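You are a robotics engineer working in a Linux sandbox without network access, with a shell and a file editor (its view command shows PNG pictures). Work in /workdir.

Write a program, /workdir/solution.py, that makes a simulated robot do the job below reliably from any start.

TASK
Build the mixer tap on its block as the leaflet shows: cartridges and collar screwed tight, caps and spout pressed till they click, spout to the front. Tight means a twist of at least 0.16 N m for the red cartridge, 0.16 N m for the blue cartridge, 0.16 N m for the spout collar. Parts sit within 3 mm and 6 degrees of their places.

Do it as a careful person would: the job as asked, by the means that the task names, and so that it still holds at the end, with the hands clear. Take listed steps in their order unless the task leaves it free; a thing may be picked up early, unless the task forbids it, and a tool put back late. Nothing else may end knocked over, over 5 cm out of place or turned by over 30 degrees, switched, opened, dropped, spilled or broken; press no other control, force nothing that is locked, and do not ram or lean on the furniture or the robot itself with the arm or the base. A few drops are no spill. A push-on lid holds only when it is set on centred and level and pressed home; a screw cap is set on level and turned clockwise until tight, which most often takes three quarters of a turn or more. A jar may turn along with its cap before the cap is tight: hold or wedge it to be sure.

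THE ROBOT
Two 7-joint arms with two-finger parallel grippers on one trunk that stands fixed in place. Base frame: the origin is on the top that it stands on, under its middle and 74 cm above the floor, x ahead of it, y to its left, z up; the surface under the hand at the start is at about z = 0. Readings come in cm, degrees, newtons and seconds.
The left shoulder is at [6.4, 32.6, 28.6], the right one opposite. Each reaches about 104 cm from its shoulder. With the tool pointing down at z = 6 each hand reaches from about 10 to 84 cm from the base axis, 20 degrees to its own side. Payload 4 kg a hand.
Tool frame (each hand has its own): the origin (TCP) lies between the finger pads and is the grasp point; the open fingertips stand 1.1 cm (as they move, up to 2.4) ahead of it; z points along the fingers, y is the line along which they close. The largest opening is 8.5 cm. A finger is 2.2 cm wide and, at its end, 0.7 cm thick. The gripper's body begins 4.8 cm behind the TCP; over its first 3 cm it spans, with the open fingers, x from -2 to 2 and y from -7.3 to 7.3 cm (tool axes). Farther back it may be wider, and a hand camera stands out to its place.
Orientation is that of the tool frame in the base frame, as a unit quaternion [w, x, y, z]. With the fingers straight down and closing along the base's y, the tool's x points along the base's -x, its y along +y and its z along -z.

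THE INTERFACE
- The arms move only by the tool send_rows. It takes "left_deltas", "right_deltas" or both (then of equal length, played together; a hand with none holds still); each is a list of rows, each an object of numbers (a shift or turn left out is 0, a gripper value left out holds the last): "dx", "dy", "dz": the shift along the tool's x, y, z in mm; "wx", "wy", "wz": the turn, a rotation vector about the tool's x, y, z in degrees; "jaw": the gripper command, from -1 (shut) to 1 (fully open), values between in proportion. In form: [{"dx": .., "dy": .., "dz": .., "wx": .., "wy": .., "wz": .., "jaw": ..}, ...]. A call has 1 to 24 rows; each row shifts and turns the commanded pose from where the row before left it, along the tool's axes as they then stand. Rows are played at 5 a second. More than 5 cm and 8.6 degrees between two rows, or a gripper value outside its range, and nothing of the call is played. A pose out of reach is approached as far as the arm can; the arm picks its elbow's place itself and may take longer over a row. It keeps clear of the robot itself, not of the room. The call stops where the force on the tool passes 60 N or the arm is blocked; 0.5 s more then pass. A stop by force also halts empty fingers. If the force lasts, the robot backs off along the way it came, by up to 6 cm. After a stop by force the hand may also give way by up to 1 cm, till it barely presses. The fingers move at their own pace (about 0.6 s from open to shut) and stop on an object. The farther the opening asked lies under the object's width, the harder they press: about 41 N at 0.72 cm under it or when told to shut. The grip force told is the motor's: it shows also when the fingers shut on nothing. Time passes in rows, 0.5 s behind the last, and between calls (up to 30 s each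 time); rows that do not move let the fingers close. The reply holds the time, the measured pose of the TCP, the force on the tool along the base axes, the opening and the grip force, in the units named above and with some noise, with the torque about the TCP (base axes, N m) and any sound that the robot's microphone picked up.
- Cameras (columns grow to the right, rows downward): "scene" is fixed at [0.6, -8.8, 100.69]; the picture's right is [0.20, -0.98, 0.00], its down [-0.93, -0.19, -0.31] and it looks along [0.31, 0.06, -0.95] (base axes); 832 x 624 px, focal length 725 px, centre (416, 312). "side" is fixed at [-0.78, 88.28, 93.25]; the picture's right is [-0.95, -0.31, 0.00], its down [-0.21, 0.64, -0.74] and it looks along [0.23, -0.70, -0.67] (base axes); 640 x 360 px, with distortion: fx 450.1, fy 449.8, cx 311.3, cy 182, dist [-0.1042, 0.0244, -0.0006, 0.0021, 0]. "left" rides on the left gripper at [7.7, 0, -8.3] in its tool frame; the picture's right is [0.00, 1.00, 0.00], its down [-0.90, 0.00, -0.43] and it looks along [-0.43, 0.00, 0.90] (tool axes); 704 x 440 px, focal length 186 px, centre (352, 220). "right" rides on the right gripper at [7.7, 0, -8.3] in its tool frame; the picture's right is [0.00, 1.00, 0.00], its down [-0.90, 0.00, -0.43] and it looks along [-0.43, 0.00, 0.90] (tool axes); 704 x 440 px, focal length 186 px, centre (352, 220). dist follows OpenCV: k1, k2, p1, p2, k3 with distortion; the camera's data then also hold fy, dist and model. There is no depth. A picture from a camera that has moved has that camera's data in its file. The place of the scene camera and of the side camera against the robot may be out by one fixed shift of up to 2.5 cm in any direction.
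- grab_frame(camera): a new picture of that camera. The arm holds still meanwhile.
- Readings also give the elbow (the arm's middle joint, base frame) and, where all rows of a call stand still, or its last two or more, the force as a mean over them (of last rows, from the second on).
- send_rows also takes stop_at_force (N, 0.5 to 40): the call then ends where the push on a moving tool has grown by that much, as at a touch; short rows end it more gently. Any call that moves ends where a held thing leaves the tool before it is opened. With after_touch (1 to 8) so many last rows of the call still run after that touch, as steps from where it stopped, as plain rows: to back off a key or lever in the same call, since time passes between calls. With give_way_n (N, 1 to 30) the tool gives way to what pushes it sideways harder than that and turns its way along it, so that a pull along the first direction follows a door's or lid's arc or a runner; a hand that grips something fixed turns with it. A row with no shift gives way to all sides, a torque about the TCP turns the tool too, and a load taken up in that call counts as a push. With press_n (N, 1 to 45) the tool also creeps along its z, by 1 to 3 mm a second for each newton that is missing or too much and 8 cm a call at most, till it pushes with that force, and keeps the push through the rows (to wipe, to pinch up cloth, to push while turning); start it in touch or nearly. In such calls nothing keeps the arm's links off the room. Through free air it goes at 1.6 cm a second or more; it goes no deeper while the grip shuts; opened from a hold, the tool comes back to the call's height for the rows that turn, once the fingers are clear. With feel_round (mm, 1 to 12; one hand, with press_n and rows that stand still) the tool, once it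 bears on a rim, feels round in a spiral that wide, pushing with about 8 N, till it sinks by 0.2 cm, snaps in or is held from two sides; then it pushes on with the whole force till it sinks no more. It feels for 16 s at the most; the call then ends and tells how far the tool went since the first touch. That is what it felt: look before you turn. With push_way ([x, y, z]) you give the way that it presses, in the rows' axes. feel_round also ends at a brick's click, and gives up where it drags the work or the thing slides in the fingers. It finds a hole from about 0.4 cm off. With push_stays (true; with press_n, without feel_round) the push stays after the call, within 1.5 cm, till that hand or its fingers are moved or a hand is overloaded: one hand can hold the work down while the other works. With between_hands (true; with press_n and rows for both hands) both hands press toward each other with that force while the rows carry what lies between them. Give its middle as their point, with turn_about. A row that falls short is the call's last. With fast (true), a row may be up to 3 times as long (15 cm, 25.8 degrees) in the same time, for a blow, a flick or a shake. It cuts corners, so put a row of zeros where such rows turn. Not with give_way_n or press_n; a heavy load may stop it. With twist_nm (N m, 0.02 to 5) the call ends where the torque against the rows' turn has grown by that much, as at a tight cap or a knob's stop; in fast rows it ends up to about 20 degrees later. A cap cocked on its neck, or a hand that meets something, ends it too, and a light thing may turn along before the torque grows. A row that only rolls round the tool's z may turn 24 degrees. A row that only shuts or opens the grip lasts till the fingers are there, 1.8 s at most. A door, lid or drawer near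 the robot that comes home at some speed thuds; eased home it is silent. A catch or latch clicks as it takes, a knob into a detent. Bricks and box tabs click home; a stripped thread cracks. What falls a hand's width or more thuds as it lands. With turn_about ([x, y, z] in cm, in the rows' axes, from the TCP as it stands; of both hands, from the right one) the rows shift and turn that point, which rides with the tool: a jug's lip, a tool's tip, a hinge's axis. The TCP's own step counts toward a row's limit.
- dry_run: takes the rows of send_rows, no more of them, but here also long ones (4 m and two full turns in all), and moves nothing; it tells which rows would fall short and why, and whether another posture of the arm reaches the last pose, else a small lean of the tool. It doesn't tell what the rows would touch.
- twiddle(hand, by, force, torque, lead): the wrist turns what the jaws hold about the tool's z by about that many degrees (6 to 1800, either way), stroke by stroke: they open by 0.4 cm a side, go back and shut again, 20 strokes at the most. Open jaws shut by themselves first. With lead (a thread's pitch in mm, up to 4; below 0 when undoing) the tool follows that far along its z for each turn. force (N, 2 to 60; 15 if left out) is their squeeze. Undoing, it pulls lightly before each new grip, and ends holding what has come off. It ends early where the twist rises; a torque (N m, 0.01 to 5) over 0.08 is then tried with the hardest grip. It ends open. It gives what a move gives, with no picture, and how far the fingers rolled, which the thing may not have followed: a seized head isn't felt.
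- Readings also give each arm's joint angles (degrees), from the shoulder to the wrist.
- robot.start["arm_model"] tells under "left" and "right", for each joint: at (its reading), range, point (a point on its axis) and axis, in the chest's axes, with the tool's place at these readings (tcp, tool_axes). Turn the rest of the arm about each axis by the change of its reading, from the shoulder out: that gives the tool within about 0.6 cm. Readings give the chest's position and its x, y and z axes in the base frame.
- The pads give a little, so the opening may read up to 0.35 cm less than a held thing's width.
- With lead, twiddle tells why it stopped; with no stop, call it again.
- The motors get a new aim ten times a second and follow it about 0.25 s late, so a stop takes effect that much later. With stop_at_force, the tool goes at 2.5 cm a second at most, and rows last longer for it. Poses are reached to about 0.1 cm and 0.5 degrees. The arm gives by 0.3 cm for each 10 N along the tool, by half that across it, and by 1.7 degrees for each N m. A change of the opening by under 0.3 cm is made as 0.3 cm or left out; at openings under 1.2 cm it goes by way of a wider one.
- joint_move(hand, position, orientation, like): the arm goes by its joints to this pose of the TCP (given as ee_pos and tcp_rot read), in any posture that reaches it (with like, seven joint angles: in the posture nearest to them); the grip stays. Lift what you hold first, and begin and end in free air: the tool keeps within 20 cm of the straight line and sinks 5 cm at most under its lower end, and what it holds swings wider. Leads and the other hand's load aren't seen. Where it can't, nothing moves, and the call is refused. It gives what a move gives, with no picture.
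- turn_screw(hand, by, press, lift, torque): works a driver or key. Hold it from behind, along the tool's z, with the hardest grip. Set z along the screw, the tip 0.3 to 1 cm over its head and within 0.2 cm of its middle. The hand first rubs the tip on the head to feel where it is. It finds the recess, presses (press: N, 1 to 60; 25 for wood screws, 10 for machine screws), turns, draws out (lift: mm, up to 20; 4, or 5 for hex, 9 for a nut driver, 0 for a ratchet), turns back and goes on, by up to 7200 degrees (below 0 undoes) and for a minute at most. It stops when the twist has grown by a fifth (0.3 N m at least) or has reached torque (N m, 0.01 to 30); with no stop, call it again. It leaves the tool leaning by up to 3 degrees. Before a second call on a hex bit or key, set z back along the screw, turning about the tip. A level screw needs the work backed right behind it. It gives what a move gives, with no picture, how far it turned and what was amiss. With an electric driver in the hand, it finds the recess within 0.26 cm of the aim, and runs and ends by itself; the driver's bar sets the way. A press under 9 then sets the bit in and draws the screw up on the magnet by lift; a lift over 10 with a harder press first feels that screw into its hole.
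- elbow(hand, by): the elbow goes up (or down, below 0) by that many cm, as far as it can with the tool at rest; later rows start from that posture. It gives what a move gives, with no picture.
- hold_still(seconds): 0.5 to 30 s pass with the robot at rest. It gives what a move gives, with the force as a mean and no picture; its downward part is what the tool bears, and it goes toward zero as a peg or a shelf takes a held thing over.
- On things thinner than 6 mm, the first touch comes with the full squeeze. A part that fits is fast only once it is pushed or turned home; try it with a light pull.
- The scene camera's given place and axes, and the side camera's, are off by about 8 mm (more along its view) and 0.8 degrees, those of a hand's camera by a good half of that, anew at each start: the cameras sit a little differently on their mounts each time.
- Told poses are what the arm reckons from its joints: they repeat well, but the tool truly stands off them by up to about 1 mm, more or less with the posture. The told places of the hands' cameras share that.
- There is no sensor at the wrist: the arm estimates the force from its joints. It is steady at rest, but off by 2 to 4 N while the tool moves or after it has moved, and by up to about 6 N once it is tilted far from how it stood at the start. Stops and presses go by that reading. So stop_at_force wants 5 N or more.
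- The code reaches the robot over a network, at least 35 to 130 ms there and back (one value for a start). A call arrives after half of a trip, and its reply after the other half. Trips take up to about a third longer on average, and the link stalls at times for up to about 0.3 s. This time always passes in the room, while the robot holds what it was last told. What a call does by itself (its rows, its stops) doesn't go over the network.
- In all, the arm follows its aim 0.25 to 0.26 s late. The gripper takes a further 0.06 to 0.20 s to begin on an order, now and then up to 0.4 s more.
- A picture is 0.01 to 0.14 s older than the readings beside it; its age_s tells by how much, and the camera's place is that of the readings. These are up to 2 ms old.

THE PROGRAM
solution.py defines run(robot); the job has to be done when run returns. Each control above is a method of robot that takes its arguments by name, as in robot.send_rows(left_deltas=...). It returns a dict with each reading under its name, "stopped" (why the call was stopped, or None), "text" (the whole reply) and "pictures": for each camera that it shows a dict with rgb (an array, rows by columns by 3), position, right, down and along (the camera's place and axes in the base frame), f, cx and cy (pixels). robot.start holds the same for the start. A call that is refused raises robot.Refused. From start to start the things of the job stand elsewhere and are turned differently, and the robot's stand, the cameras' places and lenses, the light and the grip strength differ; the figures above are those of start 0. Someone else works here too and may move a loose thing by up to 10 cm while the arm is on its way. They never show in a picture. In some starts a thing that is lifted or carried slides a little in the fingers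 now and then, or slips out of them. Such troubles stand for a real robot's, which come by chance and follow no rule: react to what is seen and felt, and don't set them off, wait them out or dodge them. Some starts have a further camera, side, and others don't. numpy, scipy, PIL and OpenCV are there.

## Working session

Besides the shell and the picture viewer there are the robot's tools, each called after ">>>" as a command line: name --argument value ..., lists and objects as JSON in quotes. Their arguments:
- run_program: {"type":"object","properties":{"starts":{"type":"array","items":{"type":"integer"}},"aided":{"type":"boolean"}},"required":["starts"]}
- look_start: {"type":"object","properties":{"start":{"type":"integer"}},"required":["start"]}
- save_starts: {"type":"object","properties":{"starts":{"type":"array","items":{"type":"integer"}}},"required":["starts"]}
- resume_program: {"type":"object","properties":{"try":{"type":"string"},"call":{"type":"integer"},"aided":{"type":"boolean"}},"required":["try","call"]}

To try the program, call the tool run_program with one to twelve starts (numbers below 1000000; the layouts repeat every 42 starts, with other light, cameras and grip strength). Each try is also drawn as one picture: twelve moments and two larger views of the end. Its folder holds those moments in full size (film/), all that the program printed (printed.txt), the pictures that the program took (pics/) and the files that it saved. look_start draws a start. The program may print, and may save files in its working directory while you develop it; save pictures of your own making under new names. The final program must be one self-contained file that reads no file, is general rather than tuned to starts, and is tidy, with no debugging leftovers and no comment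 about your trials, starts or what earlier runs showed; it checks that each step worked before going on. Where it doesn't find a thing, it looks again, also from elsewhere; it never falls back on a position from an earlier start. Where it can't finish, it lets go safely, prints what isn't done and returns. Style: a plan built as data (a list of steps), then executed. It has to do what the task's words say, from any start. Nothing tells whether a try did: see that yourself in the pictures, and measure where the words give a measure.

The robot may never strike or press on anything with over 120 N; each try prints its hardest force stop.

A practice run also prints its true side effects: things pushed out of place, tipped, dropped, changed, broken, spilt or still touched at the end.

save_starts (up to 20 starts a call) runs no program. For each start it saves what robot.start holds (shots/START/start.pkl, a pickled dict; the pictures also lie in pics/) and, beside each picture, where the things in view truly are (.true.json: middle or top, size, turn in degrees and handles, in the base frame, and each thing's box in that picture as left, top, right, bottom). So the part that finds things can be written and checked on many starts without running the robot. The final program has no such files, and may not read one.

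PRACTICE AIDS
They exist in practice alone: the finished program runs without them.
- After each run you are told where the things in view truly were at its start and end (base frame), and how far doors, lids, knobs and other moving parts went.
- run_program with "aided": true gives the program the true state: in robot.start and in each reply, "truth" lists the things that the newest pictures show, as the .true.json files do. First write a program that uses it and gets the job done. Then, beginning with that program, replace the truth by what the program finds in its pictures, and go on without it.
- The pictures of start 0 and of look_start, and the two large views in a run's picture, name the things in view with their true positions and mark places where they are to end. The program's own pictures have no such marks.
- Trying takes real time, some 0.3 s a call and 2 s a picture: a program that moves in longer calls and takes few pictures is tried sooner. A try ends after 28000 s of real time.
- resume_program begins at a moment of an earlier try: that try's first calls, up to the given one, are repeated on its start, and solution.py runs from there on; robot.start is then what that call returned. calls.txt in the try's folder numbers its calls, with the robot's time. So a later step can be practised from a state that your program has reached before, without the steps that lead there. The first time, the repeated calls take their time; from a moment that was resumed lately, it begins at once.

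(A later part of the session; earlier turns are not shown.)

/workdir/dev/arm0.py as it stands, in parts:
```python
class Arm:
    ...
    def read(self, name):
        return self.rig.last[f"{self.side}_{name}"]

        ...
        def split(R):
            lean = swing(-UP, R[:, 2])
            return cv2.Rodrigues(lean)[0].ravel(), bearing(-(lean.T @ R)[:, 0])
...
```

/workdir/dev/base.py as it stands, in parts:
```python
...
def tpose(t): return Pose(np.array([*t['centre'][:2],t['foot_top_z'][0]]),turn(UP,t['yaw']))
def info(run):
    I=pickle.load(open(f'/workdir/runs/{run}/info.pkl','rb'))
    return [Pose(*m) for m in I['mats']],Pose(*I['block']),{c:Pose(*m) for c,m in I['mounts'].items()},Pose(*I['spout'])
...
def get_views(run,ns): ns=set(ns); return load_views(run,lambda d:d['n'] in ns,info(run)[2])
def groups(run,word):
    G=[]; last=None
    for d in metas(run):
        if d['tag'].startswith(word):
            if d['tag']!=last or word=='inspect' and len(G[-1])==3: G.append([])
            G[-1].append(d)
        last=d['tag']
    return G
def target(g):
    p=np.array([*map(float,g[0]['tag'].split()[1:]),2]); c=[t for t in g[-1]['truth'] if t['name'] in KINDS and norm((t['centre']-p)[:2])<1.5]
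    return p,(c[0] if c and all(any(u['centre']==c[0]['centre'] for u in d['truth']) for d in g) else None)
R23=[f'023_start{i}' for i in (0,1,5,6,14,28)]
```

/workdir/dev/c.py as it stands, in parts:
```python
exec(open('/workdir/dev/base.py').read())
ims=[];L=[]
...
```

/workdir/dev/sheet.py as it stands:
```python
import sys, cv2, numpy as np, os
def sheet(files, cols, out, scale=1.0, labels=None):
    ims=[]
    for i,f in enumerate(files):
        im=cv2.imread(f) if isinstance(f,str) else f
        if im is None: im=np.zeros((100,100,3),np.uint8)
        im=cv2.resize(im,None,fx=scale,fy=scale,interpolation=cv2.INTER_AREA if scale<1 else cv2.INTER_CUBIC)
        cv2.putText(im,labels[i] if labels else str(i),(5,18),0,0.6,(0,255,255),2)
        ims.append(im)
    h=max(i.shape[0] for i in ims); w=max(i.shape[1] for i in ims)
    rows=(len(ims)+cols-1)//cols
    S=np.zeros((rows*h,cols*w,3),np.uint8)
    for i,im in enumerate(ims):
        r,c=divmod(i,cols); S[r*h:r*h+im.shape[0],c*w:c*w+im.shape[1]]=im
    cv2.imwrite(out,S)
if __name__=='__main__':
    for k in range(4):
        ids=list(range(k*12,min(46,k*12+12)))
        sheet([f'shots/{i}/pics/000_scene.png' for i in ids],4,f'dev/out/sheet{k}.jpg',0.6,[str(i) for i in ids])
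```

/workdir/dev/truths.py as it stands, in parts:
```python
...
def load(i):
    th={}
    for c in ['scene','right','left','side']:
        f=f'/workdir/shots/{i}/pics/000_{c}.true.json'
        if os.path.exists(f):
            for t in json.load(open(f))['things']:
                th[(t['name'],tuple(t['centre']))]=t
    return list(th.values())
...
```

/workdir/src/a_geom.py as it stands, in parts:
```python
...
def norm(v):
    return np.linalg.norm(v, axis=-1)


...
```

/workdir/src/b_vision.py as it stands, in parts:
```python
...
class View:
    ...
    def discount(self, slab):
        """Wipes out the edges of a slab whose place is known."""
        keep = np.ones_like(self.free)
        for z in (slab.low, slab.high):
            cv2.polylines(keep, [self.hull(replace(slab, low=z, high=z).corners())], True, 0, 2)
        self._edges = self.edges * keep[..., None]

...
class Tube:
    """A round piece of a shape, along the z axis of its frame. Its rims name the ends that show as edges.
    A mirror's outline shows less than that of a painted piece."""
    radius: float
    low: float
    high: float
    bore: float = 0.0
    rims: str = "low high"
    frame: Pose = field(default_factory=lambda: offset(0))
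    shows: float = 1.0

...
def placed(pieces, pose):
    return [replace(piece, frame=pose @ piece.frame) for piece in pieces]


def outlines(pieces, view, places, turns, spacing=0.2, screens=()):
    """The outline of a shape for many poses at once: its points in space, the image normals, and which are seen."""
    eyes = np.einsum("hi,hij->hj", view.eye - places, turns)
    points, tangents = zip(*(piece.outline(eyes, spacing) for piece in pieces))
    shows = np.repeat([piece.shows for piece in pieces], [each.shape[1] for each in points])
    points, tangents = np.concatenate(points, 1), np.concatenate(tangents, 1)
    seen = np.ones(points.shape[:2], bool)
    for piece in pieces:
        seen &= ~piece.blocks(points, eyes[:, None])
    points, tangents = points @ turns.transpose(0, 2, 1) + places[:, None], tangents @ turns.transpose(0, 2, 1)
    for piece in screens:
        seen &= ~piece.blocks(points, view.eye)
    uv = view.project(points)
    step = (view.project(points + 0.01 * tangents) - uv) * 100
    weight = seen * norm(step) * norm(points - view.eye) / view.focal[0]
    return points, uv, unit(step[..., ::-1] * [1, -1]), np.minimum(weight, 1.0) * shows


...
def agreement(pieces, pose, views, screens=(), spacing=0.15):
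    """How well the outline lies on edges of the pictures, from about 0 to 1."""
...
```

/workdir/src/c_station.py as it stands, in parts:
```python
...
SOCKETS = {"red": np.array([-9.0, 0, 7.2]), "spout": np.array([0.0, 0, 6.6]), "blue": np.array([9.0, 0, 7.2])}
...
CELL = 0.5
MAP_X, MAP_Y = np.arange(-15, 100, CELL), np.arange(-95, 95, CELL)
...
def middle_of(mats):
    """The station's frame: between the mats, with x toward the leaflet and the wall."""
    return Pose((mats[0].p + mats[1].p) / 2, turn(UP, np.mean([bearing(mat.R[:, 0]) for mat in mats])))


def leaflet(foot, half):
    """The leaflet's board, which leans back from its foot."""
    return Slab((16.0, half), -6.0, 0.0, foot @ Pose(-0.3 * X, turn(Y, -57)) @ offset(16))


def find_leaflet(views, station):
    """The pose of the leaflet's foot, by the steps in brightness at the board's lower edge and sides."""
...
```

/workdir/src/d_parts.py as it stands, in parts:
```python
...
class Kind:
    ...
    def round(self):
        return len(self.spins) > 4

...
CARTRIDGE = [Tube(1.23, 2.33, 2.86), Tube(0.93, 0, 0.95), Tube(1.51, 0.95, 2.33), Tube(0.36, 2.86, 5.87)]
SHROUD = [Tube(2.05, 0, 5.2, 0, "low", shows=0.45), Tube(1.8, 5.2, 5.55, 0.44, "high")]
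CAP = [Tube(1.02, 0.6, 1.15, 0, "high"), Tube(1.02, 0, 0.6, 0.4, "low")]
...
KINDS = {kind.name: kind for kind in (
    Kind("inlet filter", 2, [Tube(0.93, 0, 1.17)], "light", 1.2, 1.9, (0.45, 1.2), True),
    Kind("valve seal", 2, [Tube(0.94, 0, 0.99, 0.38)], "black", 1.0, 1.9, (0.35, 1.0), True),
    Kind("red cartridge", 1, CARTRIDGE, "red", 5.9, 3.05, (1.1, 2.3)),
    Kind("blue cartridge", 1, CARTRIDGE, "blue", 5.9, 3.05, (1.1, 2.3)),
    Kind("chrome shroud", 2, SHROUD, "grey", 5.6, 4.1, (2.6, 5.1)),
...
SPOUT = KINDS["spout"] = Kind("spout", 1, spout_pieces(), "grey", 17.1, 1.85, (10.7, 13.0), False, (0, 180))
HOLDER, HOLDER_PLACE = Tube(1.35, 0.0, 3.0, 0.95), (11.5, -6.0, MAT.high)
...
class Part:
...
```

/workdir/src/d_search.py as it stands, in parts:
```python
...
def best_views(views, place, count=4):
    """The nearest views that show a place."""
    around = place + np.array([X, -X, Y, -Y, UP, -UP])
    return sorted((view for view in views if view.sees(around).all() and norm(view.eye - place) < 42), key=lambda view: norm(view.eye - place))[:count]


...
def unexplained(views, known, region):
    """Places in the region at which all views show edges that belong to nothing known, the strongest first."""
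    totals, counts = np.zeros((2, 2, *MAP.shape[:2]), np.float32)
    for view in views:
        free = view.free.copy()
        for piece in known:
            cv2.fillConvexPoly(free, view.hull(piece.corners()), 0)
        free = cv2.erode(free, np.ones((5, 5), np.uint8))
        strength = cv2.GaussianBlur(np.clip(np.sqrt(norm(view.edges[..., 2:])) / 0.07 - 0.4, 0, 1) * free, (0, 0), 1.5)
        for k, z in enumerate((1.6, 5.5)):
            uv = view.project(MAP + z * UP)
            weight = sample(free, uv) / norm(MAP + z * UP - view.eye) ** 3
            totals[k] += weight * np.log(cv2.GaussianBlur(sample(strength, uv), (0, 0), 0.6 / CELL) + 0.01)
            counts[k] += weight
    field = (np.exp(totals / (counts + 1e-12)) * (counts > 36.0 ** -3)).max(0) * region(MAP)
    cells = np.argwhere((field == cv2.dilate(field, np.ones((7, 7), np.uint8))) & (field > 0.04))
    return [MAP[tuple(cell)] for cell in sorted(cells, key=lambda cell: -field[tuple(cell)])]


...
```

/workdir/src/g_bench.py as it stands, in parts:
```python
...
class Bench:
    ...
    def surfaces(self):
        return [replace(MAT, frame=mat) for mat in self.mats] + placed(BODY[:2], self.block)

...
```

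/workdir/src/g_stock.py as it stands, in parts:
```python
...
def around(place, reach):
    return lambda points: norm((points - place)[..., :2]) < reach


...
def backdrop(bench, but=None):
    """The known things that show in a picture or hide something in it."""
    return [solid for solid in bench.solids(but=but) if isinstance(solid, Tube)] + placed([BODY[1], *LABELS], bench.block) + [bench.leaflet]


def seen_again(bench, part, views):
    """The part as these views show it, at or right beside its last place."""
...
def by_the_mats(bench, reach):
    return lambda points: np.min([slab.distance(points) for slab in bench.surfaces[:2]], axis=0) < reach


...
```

View /workdir/dev/out/a.jpg

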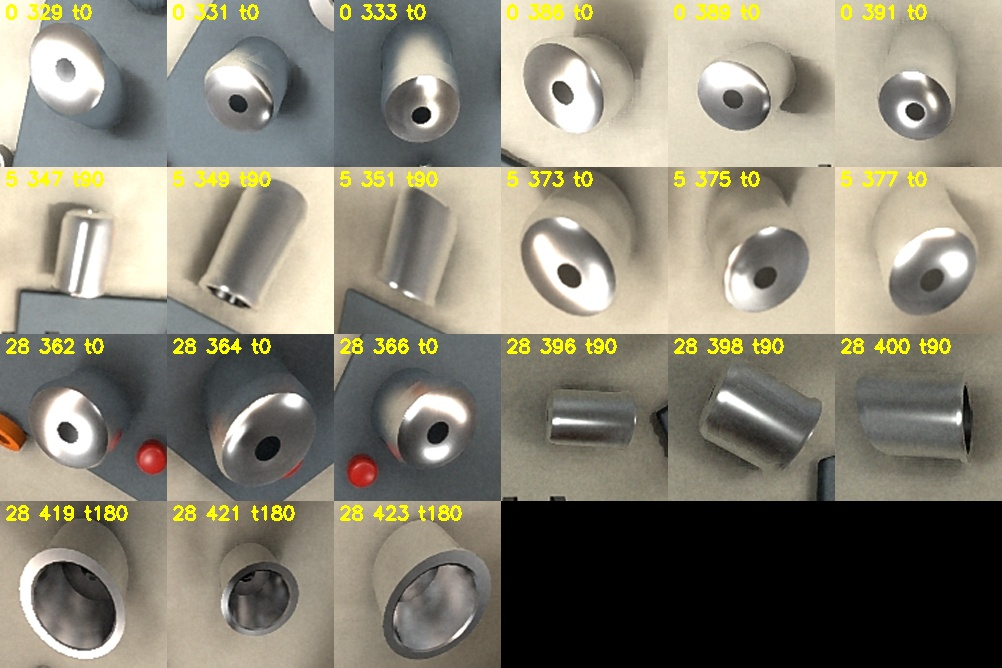

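```bash
cd /workdir; python3 - <<'E'
def sub(f,a,b):
    s=open(f).read(); assert a in s,(f,a); open(f,'w').write(s.replace(a,b,1))
sub('src/b_vision.py',"np.minimum(weight, 1.0) * shows","np.minimum(weight, 1.0) * shows ** (1 + 2 * np.maximum(upright, 0))")
sub('src/b_vision.py',"""    shows = np.repeat([piece.shows for piece in pieces], [each.shape[1] for each in points])
""","""    counts = [each.shape[1] for each in points]
    shows = np.repeat([piece.shows for piece in pieces], counts)
    upright = turns[:, 2] @ np.repeat([piece.frame.axis for piece in pieces], counts, axis=0).T
""")
sub('src/b_vision.py',"A mirror's outline shows less than that of a painted piece.","A mirror's outline shows less than that of a painted piece, and least where it stands upright.")
sub('src/d_parts.py','SHROUD = [Tube(2.05, 0, 5.2, 0, "low", shows=0.45), Tube(1.8, 5.2, 5.55, 0.44, "high")]','SHROUD = [Tube(1.8, 5.3, 5.55, 0.44, "high"), Tube(2.03, 0.3, 5.3, 0, "", shows=0.45), Tube(2.2, 0, 0.3, 1.8, "low", shows=0.55)]')
sub('src/d_search.py',"""        strength = cv2.GaussianBlur(np.clip(np.sqrt(norm(view.edges[..., 2:])) / 0.07 - 0.4, 0, 1) * free, (0, 0), 1.5)
""","""        power = norm(view.edges[..., 2:]) + 1e-9
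        edges = view.edges[..., 2:] * (np.clip(np.sqrt(power) / 0.07 - 0.3, 0, 1) * free / power)[..., None]
        spread = 0.55 * view.focal[0] / view.eye[2]
        strength = np.maximum(cv2.GaussianBlur(norm(edges), (0, 0), spread) - norm(cv2.GaussianBlur(edges, (0, 0), spread)), 0)
""")
sub('src/d_search.py',"0.6 / CELL) + 0.01)","0.6 / CELL) + 0.003)")
sub('src/d_search.py',"show edges that belong","show curved edges that belong")
sub('src/d_search.py',"(field > 0.04))","(field > 0.008))\n    unexplained.field = field")
E
cat > dev/ev.py <<'E'
exec(open('/workdir/dev/base.py').read())
class _R:
    def __init__(s,i): s.start=pickle.load(open(f'/workdir/shots/{i%42}/start.pkl','rb'))
_B={}
def bench_for(run,T):
    if run not in _B:
        b=Bench(_R(int(run.split('start')[1]))); b.mats,b.block,_,sp=info(run); b.extras=placed([HOLDER],sp); b.sp=sp; b.working=b.arms
        b.leaflet=leaflet(find_leaflet(get_views(run,[d['n'] for d in groups(run,'survey')[0]]),middle_of(b.mats)),21.6); _B[run]=b
    b=_B[run]; b.blots=[]; b.parts=[Part(SPOUT,b.sp)]+[Part(KINDS[t['name']],tpose(t),fitted=True) for t in T if t['name'] in KINDS and is_fit(b,t)]
    return b
def is_fit(b,t): return any(norm((b.block(s)-t['centre'])[:2])<1.5 for s in SOCKETS.values())
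def truth_in(g):
    T=[]
    for d in reversed(g): T+=[t for t in d['truth'] if t['name'] in KINDS and not any(u['name']==t['name'] and norm(np.subtract(u['centre'],t['centre']))<1 for u in T)]
    return T
def cases(run):
    seen=set()
    for g in groups(run,'inspect'):
        p,t=target(g)
        if t and (t['name'],tuple(t['centre'])) not in seen and len(g)>1: seen.add((t['name'],tuple(t['centre']))); yield g,p,t
def short(n): return ''.join(w[:3] for w in n.replace('index ','').split()[-2:])
E
cat > dev/e1.py <<'E'
exec(open('/workdir/dev/ev.py').read())
from collections import defaultdict
S=defaultdict(list); F=defaultdict(list); M=defaultdict(list)
for run in R23:
    for mode,g,p in [('survey',groups(run,'survey')[0],None)]+[('close',g,p) for g,p,t in cases(run)]:
        T=truth_in(g); b=bench_for(run,T); V=get_views(run,[d['n'] for d in g]); region=around(p,9) if mode=='close' else by_the_mats(b,9)
        for v in V:
            for s in b.surfaces[:3]: v.discount(s)
        P=unexplained(V,backdrop(b),region); f=unexplained.field; val=lambda q: f[int((q[0]-MAP_X[0])/CELL),int((q[1]-MAP_Y[0])/CELL)]
        L=[t for t in T if not is_fit(b,t)]
        for t in L:
            c=np.array(t['centre'])
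            if region(c) and (mode=='survey' or norm((c-p)[:2])<1.5):
                Q=[q for q in P if norm((q-c)[:2])<2.6]; S[mode,short(t['name'])].append((val(Q[0]),norm((Q[0]-c)[:2])) if Q else (0,0))
                if t['tilt']<3:
                    k=KINDS[t['name']]; q=seen_again(b,Part(k,tpose(t)),V); M[mode,short(t['name'])].append((q.merit,agreement(k.pieces,q.pose,best_views(V,c))))
        F[mode]+=[val(q) for q in P if all(norm((q-t['centre'])[:2])>4 for t in L)]
for k in sorted(S): a=np.array(S[k]); m=np.array(M[k]); print(*k,'blot min/med',(100*np.percentile(a[:,0],[0,50])).round(1),'off',a[:,1].max().round(1),'merit',np.percentile(m[:,0],[0,50]).round(1),'agree',np.percentile(m[:,1],[0,50]).round(2))
for k in F: print(k,len(F[k]),(100*np.sort(F[k])[::-1][:60:5]).round(1))
E
python3 dev/e1.py 2>&1 | tail -26
```

```text
close blucap blot min/med [23.8 27.1] off 0.3 merit [1.6 1.9] agree [0.56 0.62]
close blucar blot min/med [26.2 31.6] off 1.3 merit [1.5 2. ] agree [0.34 0.46]
close chrshr blot min/med [ 0. 24.] off 2.3 merit [0.7 1.1] agree [0.23 0.45]
close crohan blot min/med [27.5 33. ] off 2.1 merit [0.8 1. ] agree [0.24 0.3 ]
close inlfil blot min/med [ 9.9 14.2] off 0.7 merit [1.  1.2] agree [0.45 0.54]
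close redcap blot min/med [26.8 30.8] off 0.3 merit [1.4 1.9] agree [0.48 0.63]
close redcar blot min/med [29.2 30. ] off 0.8 merit [2.  2.1] agree [0.4  0.44]
close spobus blot min/med [11.5 16.2] off 1.1 merit [1.5 1.7] agree [0.47 0.54]
close spocol blot min/med [17. 17.] off 0.8 merit [1.9 1.9] agree [0.61 0.61]
close sposea blot min/med [25.7 32.5] off 0.3 merit [2.4 2.4] agree [0.65 0.65]
close valsea blot min/med [21.4 24.7] off 0.4 merit [1.  1.4] agree [0.39 0.58]
survey blucap blot min/med [40.9 44.6] off 0.4 merit [1.6 1.7] agree [0.51 0.57]
survey blucar blot min/med [36.3 39.9] off 1.2 merit [2.1 2.2] agree [0.46 0.47]
survey chrshr blot min/med [ 0.  38.4] off 2.4 merit [0.8 1.1] agree [0.31 0.42]
survey crohan blot min/med [38.2 47. ] off 1.1 merit [0.6 1. ] agree [0.2  0.29]
survey inlfil blot min/med [13.5 23.7] off 1.1 merit [0.9 1.1] agree [0.41 0.5 ]
survey redcap blot min/med [35.  39.2] off 0.2 merit [1.7 2. ] agree [0.62 0.66]
survey redcar blot min/med [33.3 36.7] off 0.8 merit [2.2 2.5] agree [0.45 0.5 ]
survey spobus blot min/med [21.2 27.2] off 0.8 merit [1.5 1.5] agree [0.49 0.52]
survey spocol blot min/med [19.8 22.1] off 1.1 merit [1.  1.5] agree [0.34 0.48]
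survey sposea blot min/med [29.4 37. ] off 0.3 merit [2.  2.4] agree [0.54 0.66]
survey valsea blot min/med [22.5 35.2] off 0.4 merit [1.1 1.4] agree [0.47 0.53]
survey 105 [12.8 10.   8.1  6.3  4.9  3.8  3.4  2.8  2.6  2.1  2.   1.8]
close 231 [35.4 25.1 22.9 21.2 16.2 12.8 10.   8.8  7.9  7.3  7.1  6.8]
```

```bash
cd /workdir && ls && wc -l src/*.py dev/* && cat src/a_geom.py src/b_vision.py
```

```text
data
dev
pics
runs
shots
solution.py
src
start0
     98 src/a_geom.py
    338 src/b_vision.py
    158 src/c_station.py
     92 src/d_parts.py
    144 src/d_search.py
    146 src/e_arm.py
     58 src/f_room.py
    191 src/g_bench.py
    128 src/g_stock.py
     94 src/h_grip.py
    131 src/i_handle.py
    172 src/j_fit.py
     73 src/k_plan.py
     92 dev/aid.py
     99 dev/arm0.py
     88 dev/base.py
     10 dev/c.py
     19 dev/e1.py
     21 dev/ev.py
     21 dev/exp.py
      2 dev/f.sh
     13 dev/f1.py
     15 dev/fake.py
     19 dev/g1.py
     16 dev/g2.py
      7 dev/g3.py
      9 dev/geo.py
     30 dev/k0.py
     30 dev/k1.py
      1 dev/keep.sh
     16 dev/lf.py
      3 dev/lg.sh
     44 dev/lib0.py
      1 dev/lm.sh
     27 dev/logger.py
      1 dev/mats.pkl
      1 dev/mk.sh
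      4 dev/mounts.pkl
      4 dev/mounts2.pkl
      1 dev/off.sh
     86 dev/offline.py
     21 dev/oracle.py
     26 dev/ortho.py
      0 dev/out
     17 dev/p1.py
      2 dev/s.sh
     15 dev/s1.py
     19 dev/sheet.py
     65 dev/spy.py
      9 dev/st.py
      1 dev/state.py
     26 dev/t1.py
     19 dev/t2.py
      8 dev/t3.py
     17 dev/t4.py
     24 dev/t5.py
     15 dev/t6.py
     30 dev/t7.py
     38 dev/t8.py
      1 dev/t8.sh
      9 dev/t9.py
     19 dev/truths.py
      6 dev/v.py
      6 dev/w.py
     41 dev/wall0.py
      1 dev/walls.pkl
     37 dev/x.py
   2975 totalwc: dev/out: Is a directory
```

```bash
cd /workdir && cat src/c_station.py src/d_parts.py
```

```text
# ----------------------------------------------------------------------------------------------
# The station: mats, block, leaflet and wall
# ----------------------------------------------------------------------------------------------

MAT = Slab((14.45, 9.45), 0.0, 1.0)
PLATE = Slab((16.0, 6.5), 0.0, 1.6)
SOCKETS = {"red": np.array([-9.0, 0, 7.2]), "spout": np.array([0.0, 0, 6.6]), "blue": np.array([9.0, 0, 7.2])}
RINGS = {name: Tube(1.6, 4.0 - rim[2], 0.0, 1.35 if name == "spout" else 1.1, "high") for name, rim in SOCKETS.items()}
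BODY = [PLATE, Slab((11.6, 2.6), 1.6, 4.0), *(replace(RINGS[name], frame=offset(*rim)) for name, rim in SOCKETS.items())]
LABELS = [Slab((1.85, 1.08), 1.6, 1.6, offset(x, -4.6)) for x in (-9, 9)]
CELL = 0.5
MAP_X, MAP_Y = np.arange(-15, 100, CELL), np.arange(-95, 95, CELL)
MAP = np.stack(np.broadcast_arrays(MAP_X[:, None], MAP_Y, 0.0), -1)


def level(place, yaw):
    return Pose(at_height(place, 0), turn(UP, yaw))


def from_above(view, z):
    """The picture's log colour laid out on the level plane at height z, and where it is known."""
    uv = view.project(MAP + z * UP)
    return sample(cv2.GaussianBlur(view.tone(), (0, 0), 0.8), uv), sample(view.free, uv) > 0


def brightening(views, z, spread):
    """The direction in which the plane gets brighter, as strong as the views agree on a sharp step."""
    total = np.zeros((*MAP.shape[:2], 2), np.float32)
    for view in views:
        tone, known = from_above(view, z)
        slope = np.dstack(np.gradient(tone.mean(-1))) * cv2.erode(known.astype(np.uint8), np.ones((3, 3)))[..., None]
        size = norm(slope)[..., None]
        slope = slope * size / (size ** 2 + 0.06 ** 2)
        total += cv2.GaussianBlur(slope, (0, 0), spread * (1 if view.tool else 2) / CELL)
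    return total


def rectangle_scores(field, half, yaws):
    """For each yaw and map cell: how well a dark rectangle on a brighter ground fits there."""
    reach = int(norm(half) / CELL) + 2
    scores = []
    for yaw in yaws:
        R = turn(UP, yaw)[:2, :2]
        stencil = np.zeros((2 * reach + 1, 2 * reach + 1, 2), np.float32)
        for k, side in itertools.product((0, 1), (-1, 1)):
            along = np.arange(1 - half[k], half[k] - 1, CELL)
            cells = np.round((np.outer(along, R[:, k]) + side * half[1 - k] * R[:, 1 - k]) / CELL).astype(int) + reach
            np.add.at(stencil, (cells[:, 0], cells[:, 1]), side * R[:, 1 - k] / len(along) / 4)
        scores.append(sum(cv2.filter2D(field[..., k], -1, stencil[..., k], borderType=cv2.BORDER_CONSTANT) for k in (0, 1)))
    return np.array(scores)


def find_mats(views):
    """The two mats lie parallel, to the left and right of the block."""
    yaws = np.arange(-64, 65, 2)
    best = (0, None)
    for yaw, score in zip(yaws, rectangle_scores(brightening(views, MAT.high, 0.7), MAT.half, yaws)):
        cells = np.argwhere(score == cv2.dilate(score, np.ones((15, 15))))
        cells = cells[np.argsort(-score[tuple(cells.T)])[:8]]
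        for a, b in itertools.permutations(map(tuple, cells), 2):
            ahead, aside, _ = (MAP[a] - MAP[b]) @ turn(UP, yaw)
            merit = np.sqrt(max(score[a], 0) * max(score[b], 0))
            if abs(ahead) < 12 and 42 < aside < 80 and merit > best[0]:
                best = merit, [level(MAP[a], yaw), level(MAP[b], yaw)]
    return best


def middle_of(mats):
    """The station's frame: between the mats, with x toward the leaflet and the wall."""
    return Pose((mats[0].p + mats[1].p) / 2, turn(UP, np.mean([bearing(mat.R[:, 0]) for mat in mats])))


def leaflet(foot, half):
    """The leaflet's board, which leans back from its foot."""
    return Slab((16.0, half), -6.0, 0.0, foot @ Pose(-0.3 * X, turn(Y, -57)) @ offset(16))


def find_leaflet(views, station):
    """The pose of the leaflet's foot, by the steps in brightness at the board's lower edge and sides."""
    rim = np.array([[0, y, 0] for y in np.arange(-19, 20, 2)] + [[x, y, 0] for x in np.arange(1, 11) for y in (-21, 21)], float)
    inward = np.where(rim[:, :1] > 0, -np.sign(rim) * Y, X)
    inner, outer = ((rim + side * 0.4 * inward) @ turn(Y, -57).T + 0.3 * UP for side in (1, -1))
    foot = station @ offset(19)
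    for xs, ys, yaws in ((np.arange(-4, 4, 0.3), [0], np.arange(-6, 6, 0.6)), ([-0.3, 0, 0.3], np.arange(-8, 8, 0.25), [-0.4, 0, 0.4])):
        options = [foot @ level((x, y), yaw) for x, y, yaw in itertools.product(xs, ys, yaws)]
        a, b = (np.array([pose(points) for pose in options]) for points in (inner, outer))
        steps = sum(np.clip(np.log((view.colour(a).sum(-1) + 40) / (view.colour(b).sum(-1) + 40)), -0.3, 0.3) * (view.sees(a) & view.sees(b)) for view in views)
        foot = options[steps.sum(-1).argmax()]
    return foot


def label_score(block, views):
    """How clearly the red and the blue label show where this pose of the block has them."""
    patch = np.array([[x, y, 0] for x in (-1.2, 0, 1.2) for y in (-0.5, 0.5)])
    total = 0.0
    for view in views:
        for side in (-1, 1):
            points = block(patch + [9 * side, -4.6, PLATE.high])
            r, _, b = np.log(view.colour(points) + 14).T
            total += np.mean(np.clip(side * (b - r), -0.5, 0.5) * view.sees(points))
    return total


def find_block(views, mats):
    yaws = np.arange(0, 180, 3)
    scores = rectangle_scores(brightening(views, PLATE.high, 0.7), PLATE.half, yaws)
    for mat in mats:
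        scores[:, (np.abs(mat.inverse()(MAP)[..., :2]) < np.add(MAT.half, 4)).all(-1)] = -1
    scores[:, norm(MAP - (mats[0].p + mats[1].p) / 2) > 32] = -1
    k, *cell = np.unravel_index(scores.argmax(), scores.shape)
    ways = [level(MAP[tuple(cell)], yaws[k] + half) for half in (0, 180)]
    return scores.max(), max(ways, key=lambda block: label_score(block, views))


def seek_block(views, near, reach, spread):
    """The block's pose near a guess, by its sockets, labels and edges."""
    pieces = [PLATE, *BODY[2:], *LABELS]
    turns = np.array([near.R @ turn(UP, yaw) for yaw in np.arange(-spread, spread + 1, 2)])
    shifts = grid(reach, 0.2)
    scores = scan(pieces, views, np.tile(near.p, (len(turns), 1)), turns, shifts, spacing=0.3)
    k, cell = np.unravel_index(scores.argmax(), scores.shape)
    return refine(pieces, Pose(near.p + shifts[cell], turns[k]), views, (1, 1, 0, 0, 0, 3), reaches=(4, 3, 2, 1.5), spacing=0.25)


def sight_socket(view, name, rim, reach):
    """The pixel at which a socket's middle shows, and how clearly."""
    if not view.sees(rim + 1.7 * np.array([X, Y, -X, -Y])).all():
        return None, 0.0
    shifts = grid(reach, 0.06)
    scores = scan([RINGS[name]], [view], rim[None], np.eye(3)[None], shifts, spacing=0.12)[0]
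    ring = refine([RINGS[name]], offset(*rim + shifts[scores.argmax()]), [view], (1, 1, 0.3, 0, 0, 0), spacing=0.1)
    return view.project(ring.p), agreement([RINGS[name]], ring, [view])


def calibrate(views, block):
    """How a hand's camera truly sits on its mount, and where the block stands, from the sockets in several views."""
    def unpack(x):
        return Pose(x[:3], cv2.Rodrigues(np.radians(x[3:6]))[0]), level(x[6:8], x[8])

    def misses(x):
        mount, block = unpack(x)
        for view in views:
            view.remount(mount)
        return np.concatenate([view.project(block(SOCKETS[name])) - uv for view, name, uv in sightings] + [0.5 * x[:6]])

    x = np.array([0, 0, 0, 0, 0, 0, *block.p[:2], bearing(block.R[:, 0])])
    for reach in (1.6, 0.4):
        found = [(view, name, *sight_socket(view, name, unpack(x)[1](rim), reach)) for view in views for name, rim in SOCKETS.items()]
        sightings = [(view, name, uv) for view, name, uv, clear in found if clear > 0.25]
        if len(sightings) < 7:
            raise Trouble("the sockets do not show clearly")
        x = least_squares(misses, x, loss="cauchy", f_scale=reach).x
        spread = np.median(np.abs(misses(x)[:-6]))
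    if spread > 0.8:
        raise Trouble("the views of the sockets do not agree")
    return unpack(x)


# ----------------------------------------------------------------------------------------------
# The parts. Each shape stands on the origin of its frame.
# ----------------------------------------------------------------------------------------------

ANY = tuple(range(0, 360, 10))


@dataclass(eq=False)
class Kind:
    name: str
    count: int
    pieces: list
    paint: str            # the colour of its first piece
    height: float
    width: float          # the opening with which the fingers hold it
    band: tuple           # the heights between which they hold it
    reversible: bool = False
    spins: tuple = ANY

    @property
    def round(self):
        return len(self.spins) > 4

    @property
    def squeeze(self):
        """By how much the opening asked lies under its width."""
        return 0.4 if "seal" in self.name else 0.8

    @property
    def lean(self):
        """From how far off upright it falls back onto its foot."""
        return 0 if self.height > 2 else 30 if self.reversible and self.round else 10

    @property
    def radius(self):
        return max(norm(piece.frame(piece.high * UP)[:2]) + piece.radius * abs(piece.frame.axis[2]) for piece in self.pieces)


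def spout_pieces(stem=11.0, bend=5.17, radius=0.92):
    arch = [[bend - bend * np.cos(a), 0, stem + bend * np.sin(a)] for a in np.linspace(0, np.pi, 11)]
    return [Tube(radius, 3.0, stem, 0, ""), Tube(radius, 0, 3.0, 0, ""), *(rod(a, b, radius) for a, b in zip(arch, arch[1:])),
            Tube(radius, 9.55, stem, 0, "", offset(2 * bend)), Tube(1.08, 8.0, 9.55, 0, "low high", offset(2 * bend))]


def handle_pieces():
    ways = [heading(a) for a in range(0, 360, 90)]
    return [Tube(1.1, 0, 1.8, 0.4), *(rod(1.1 * way + 0.9 * UP, 2.25 * way + 0.9 * UP, 0.32, "", 0.6) for way in ways),
            *(rod(2.25 * way + 0.9 * UP, 2.72 * way + 0.9 * UP, 0.49, "low high", 0.4) for way in ways)]


CARTRIDGE = [Tube(1.23, 2.33, 2.86), Tube(0.93, 0, 0.95), Tube(1.51, 0.95, 2.33), Tube(0.36, 2.86, 5.87)]
SHROUD = [Tube(1.8, 5.3, 5.55, 0.44, "high"), Tube(2.03, 0.3, 5.3, 0, "", shows=0.45), Tube(2.2, 0, 0.3, 1.8, "low", shows=0.55)]
CAP = [Tube(1.02, 0.6, 1.15, 0, "high"), Tube(1.02, 0, 0.6, 0.4, "low")]
COLLAR = [Tube(2.1, 1.4, 1.9, 1.0, "high"), Tube(2.1, 0, 1.4, 1.65, "low", shows=0.5)]
KINDS = {kind.name: kind for kind in (
    Kind("inlet filter", 2, [Tube(0.93, 0, 1.17)], "light", 1.2, 1.9, (0.45, 1.2), True),
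    Kind("valve seal", 2, [Tube(0.94, 0, 0.99, 0.38)], "black", 1.0, 1.9, (0.35, 1.0), True),
    Kind("red cartridge", 1, CARTRIDGE, "red", 5.9, 3.05, (1.1, 2.3)),
    Kind("blue cartridge", 1, CARTRIDGE, "blue", 5.9, 3.05, (1.1, 2.3)),
    Kind("chrome shroud", 2, SHROUD, "grey", 5.6, 4.1, (2.6, 5.1)),
    Kind("cross handle", 2, handle_pieces(), "grey", 1.8, 3.35, (0.25, 1.4), True, (45, 135, 225, 315)),
    Kind("red index cap", 1, CAP, "red", 1.3, 2.1, (0.3, 1.1)),
    Kind("blue index cap", 1, CAP, "blue", 1.3, 2.1, (0.3, 1.1)),
    Kind("spout seal", 1, [Tube(1.2, 0, 0.99, 0.54)], "orange", 1.0, 2.4, (0.35, 1.0), True),
    Kind("spout bush", 1, [Tube(1.21, 0, 1.59, 0.9)], "light", 1.6, 2.4, (0.7, 1.6), True),
    Kind("spout collar", 1, COLLAR, "grey", 1.9, 4.1, (0.8, 1.9)),
)}
SPOUT = KINDS["spout"] = Kind("spout", 1, spout_pieces(), "grey", 17.1, 1.85, (10.7, 13.0), False, (0, 180))
HOLDER, HOLDER_PLACE = Tube(1.35, 0.0, 3.0, 0.95), (11.5, -6.0, MAT.high)


@dataclass(eq=False)
class Part:
    kind: Kind
    pose: Pose
    merit: float = 0.0
    held: bool = False
    fitted: bool = False

    @property
    def pieces(self):
        return placed(self.kind.pieces, self.pose)

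    @property
    def middle(self):
        return self.pose(self.kind.height / 2 * UP)

    @property
    def tilt(self):
        return angle_between(self.pose.axis, UP)
```

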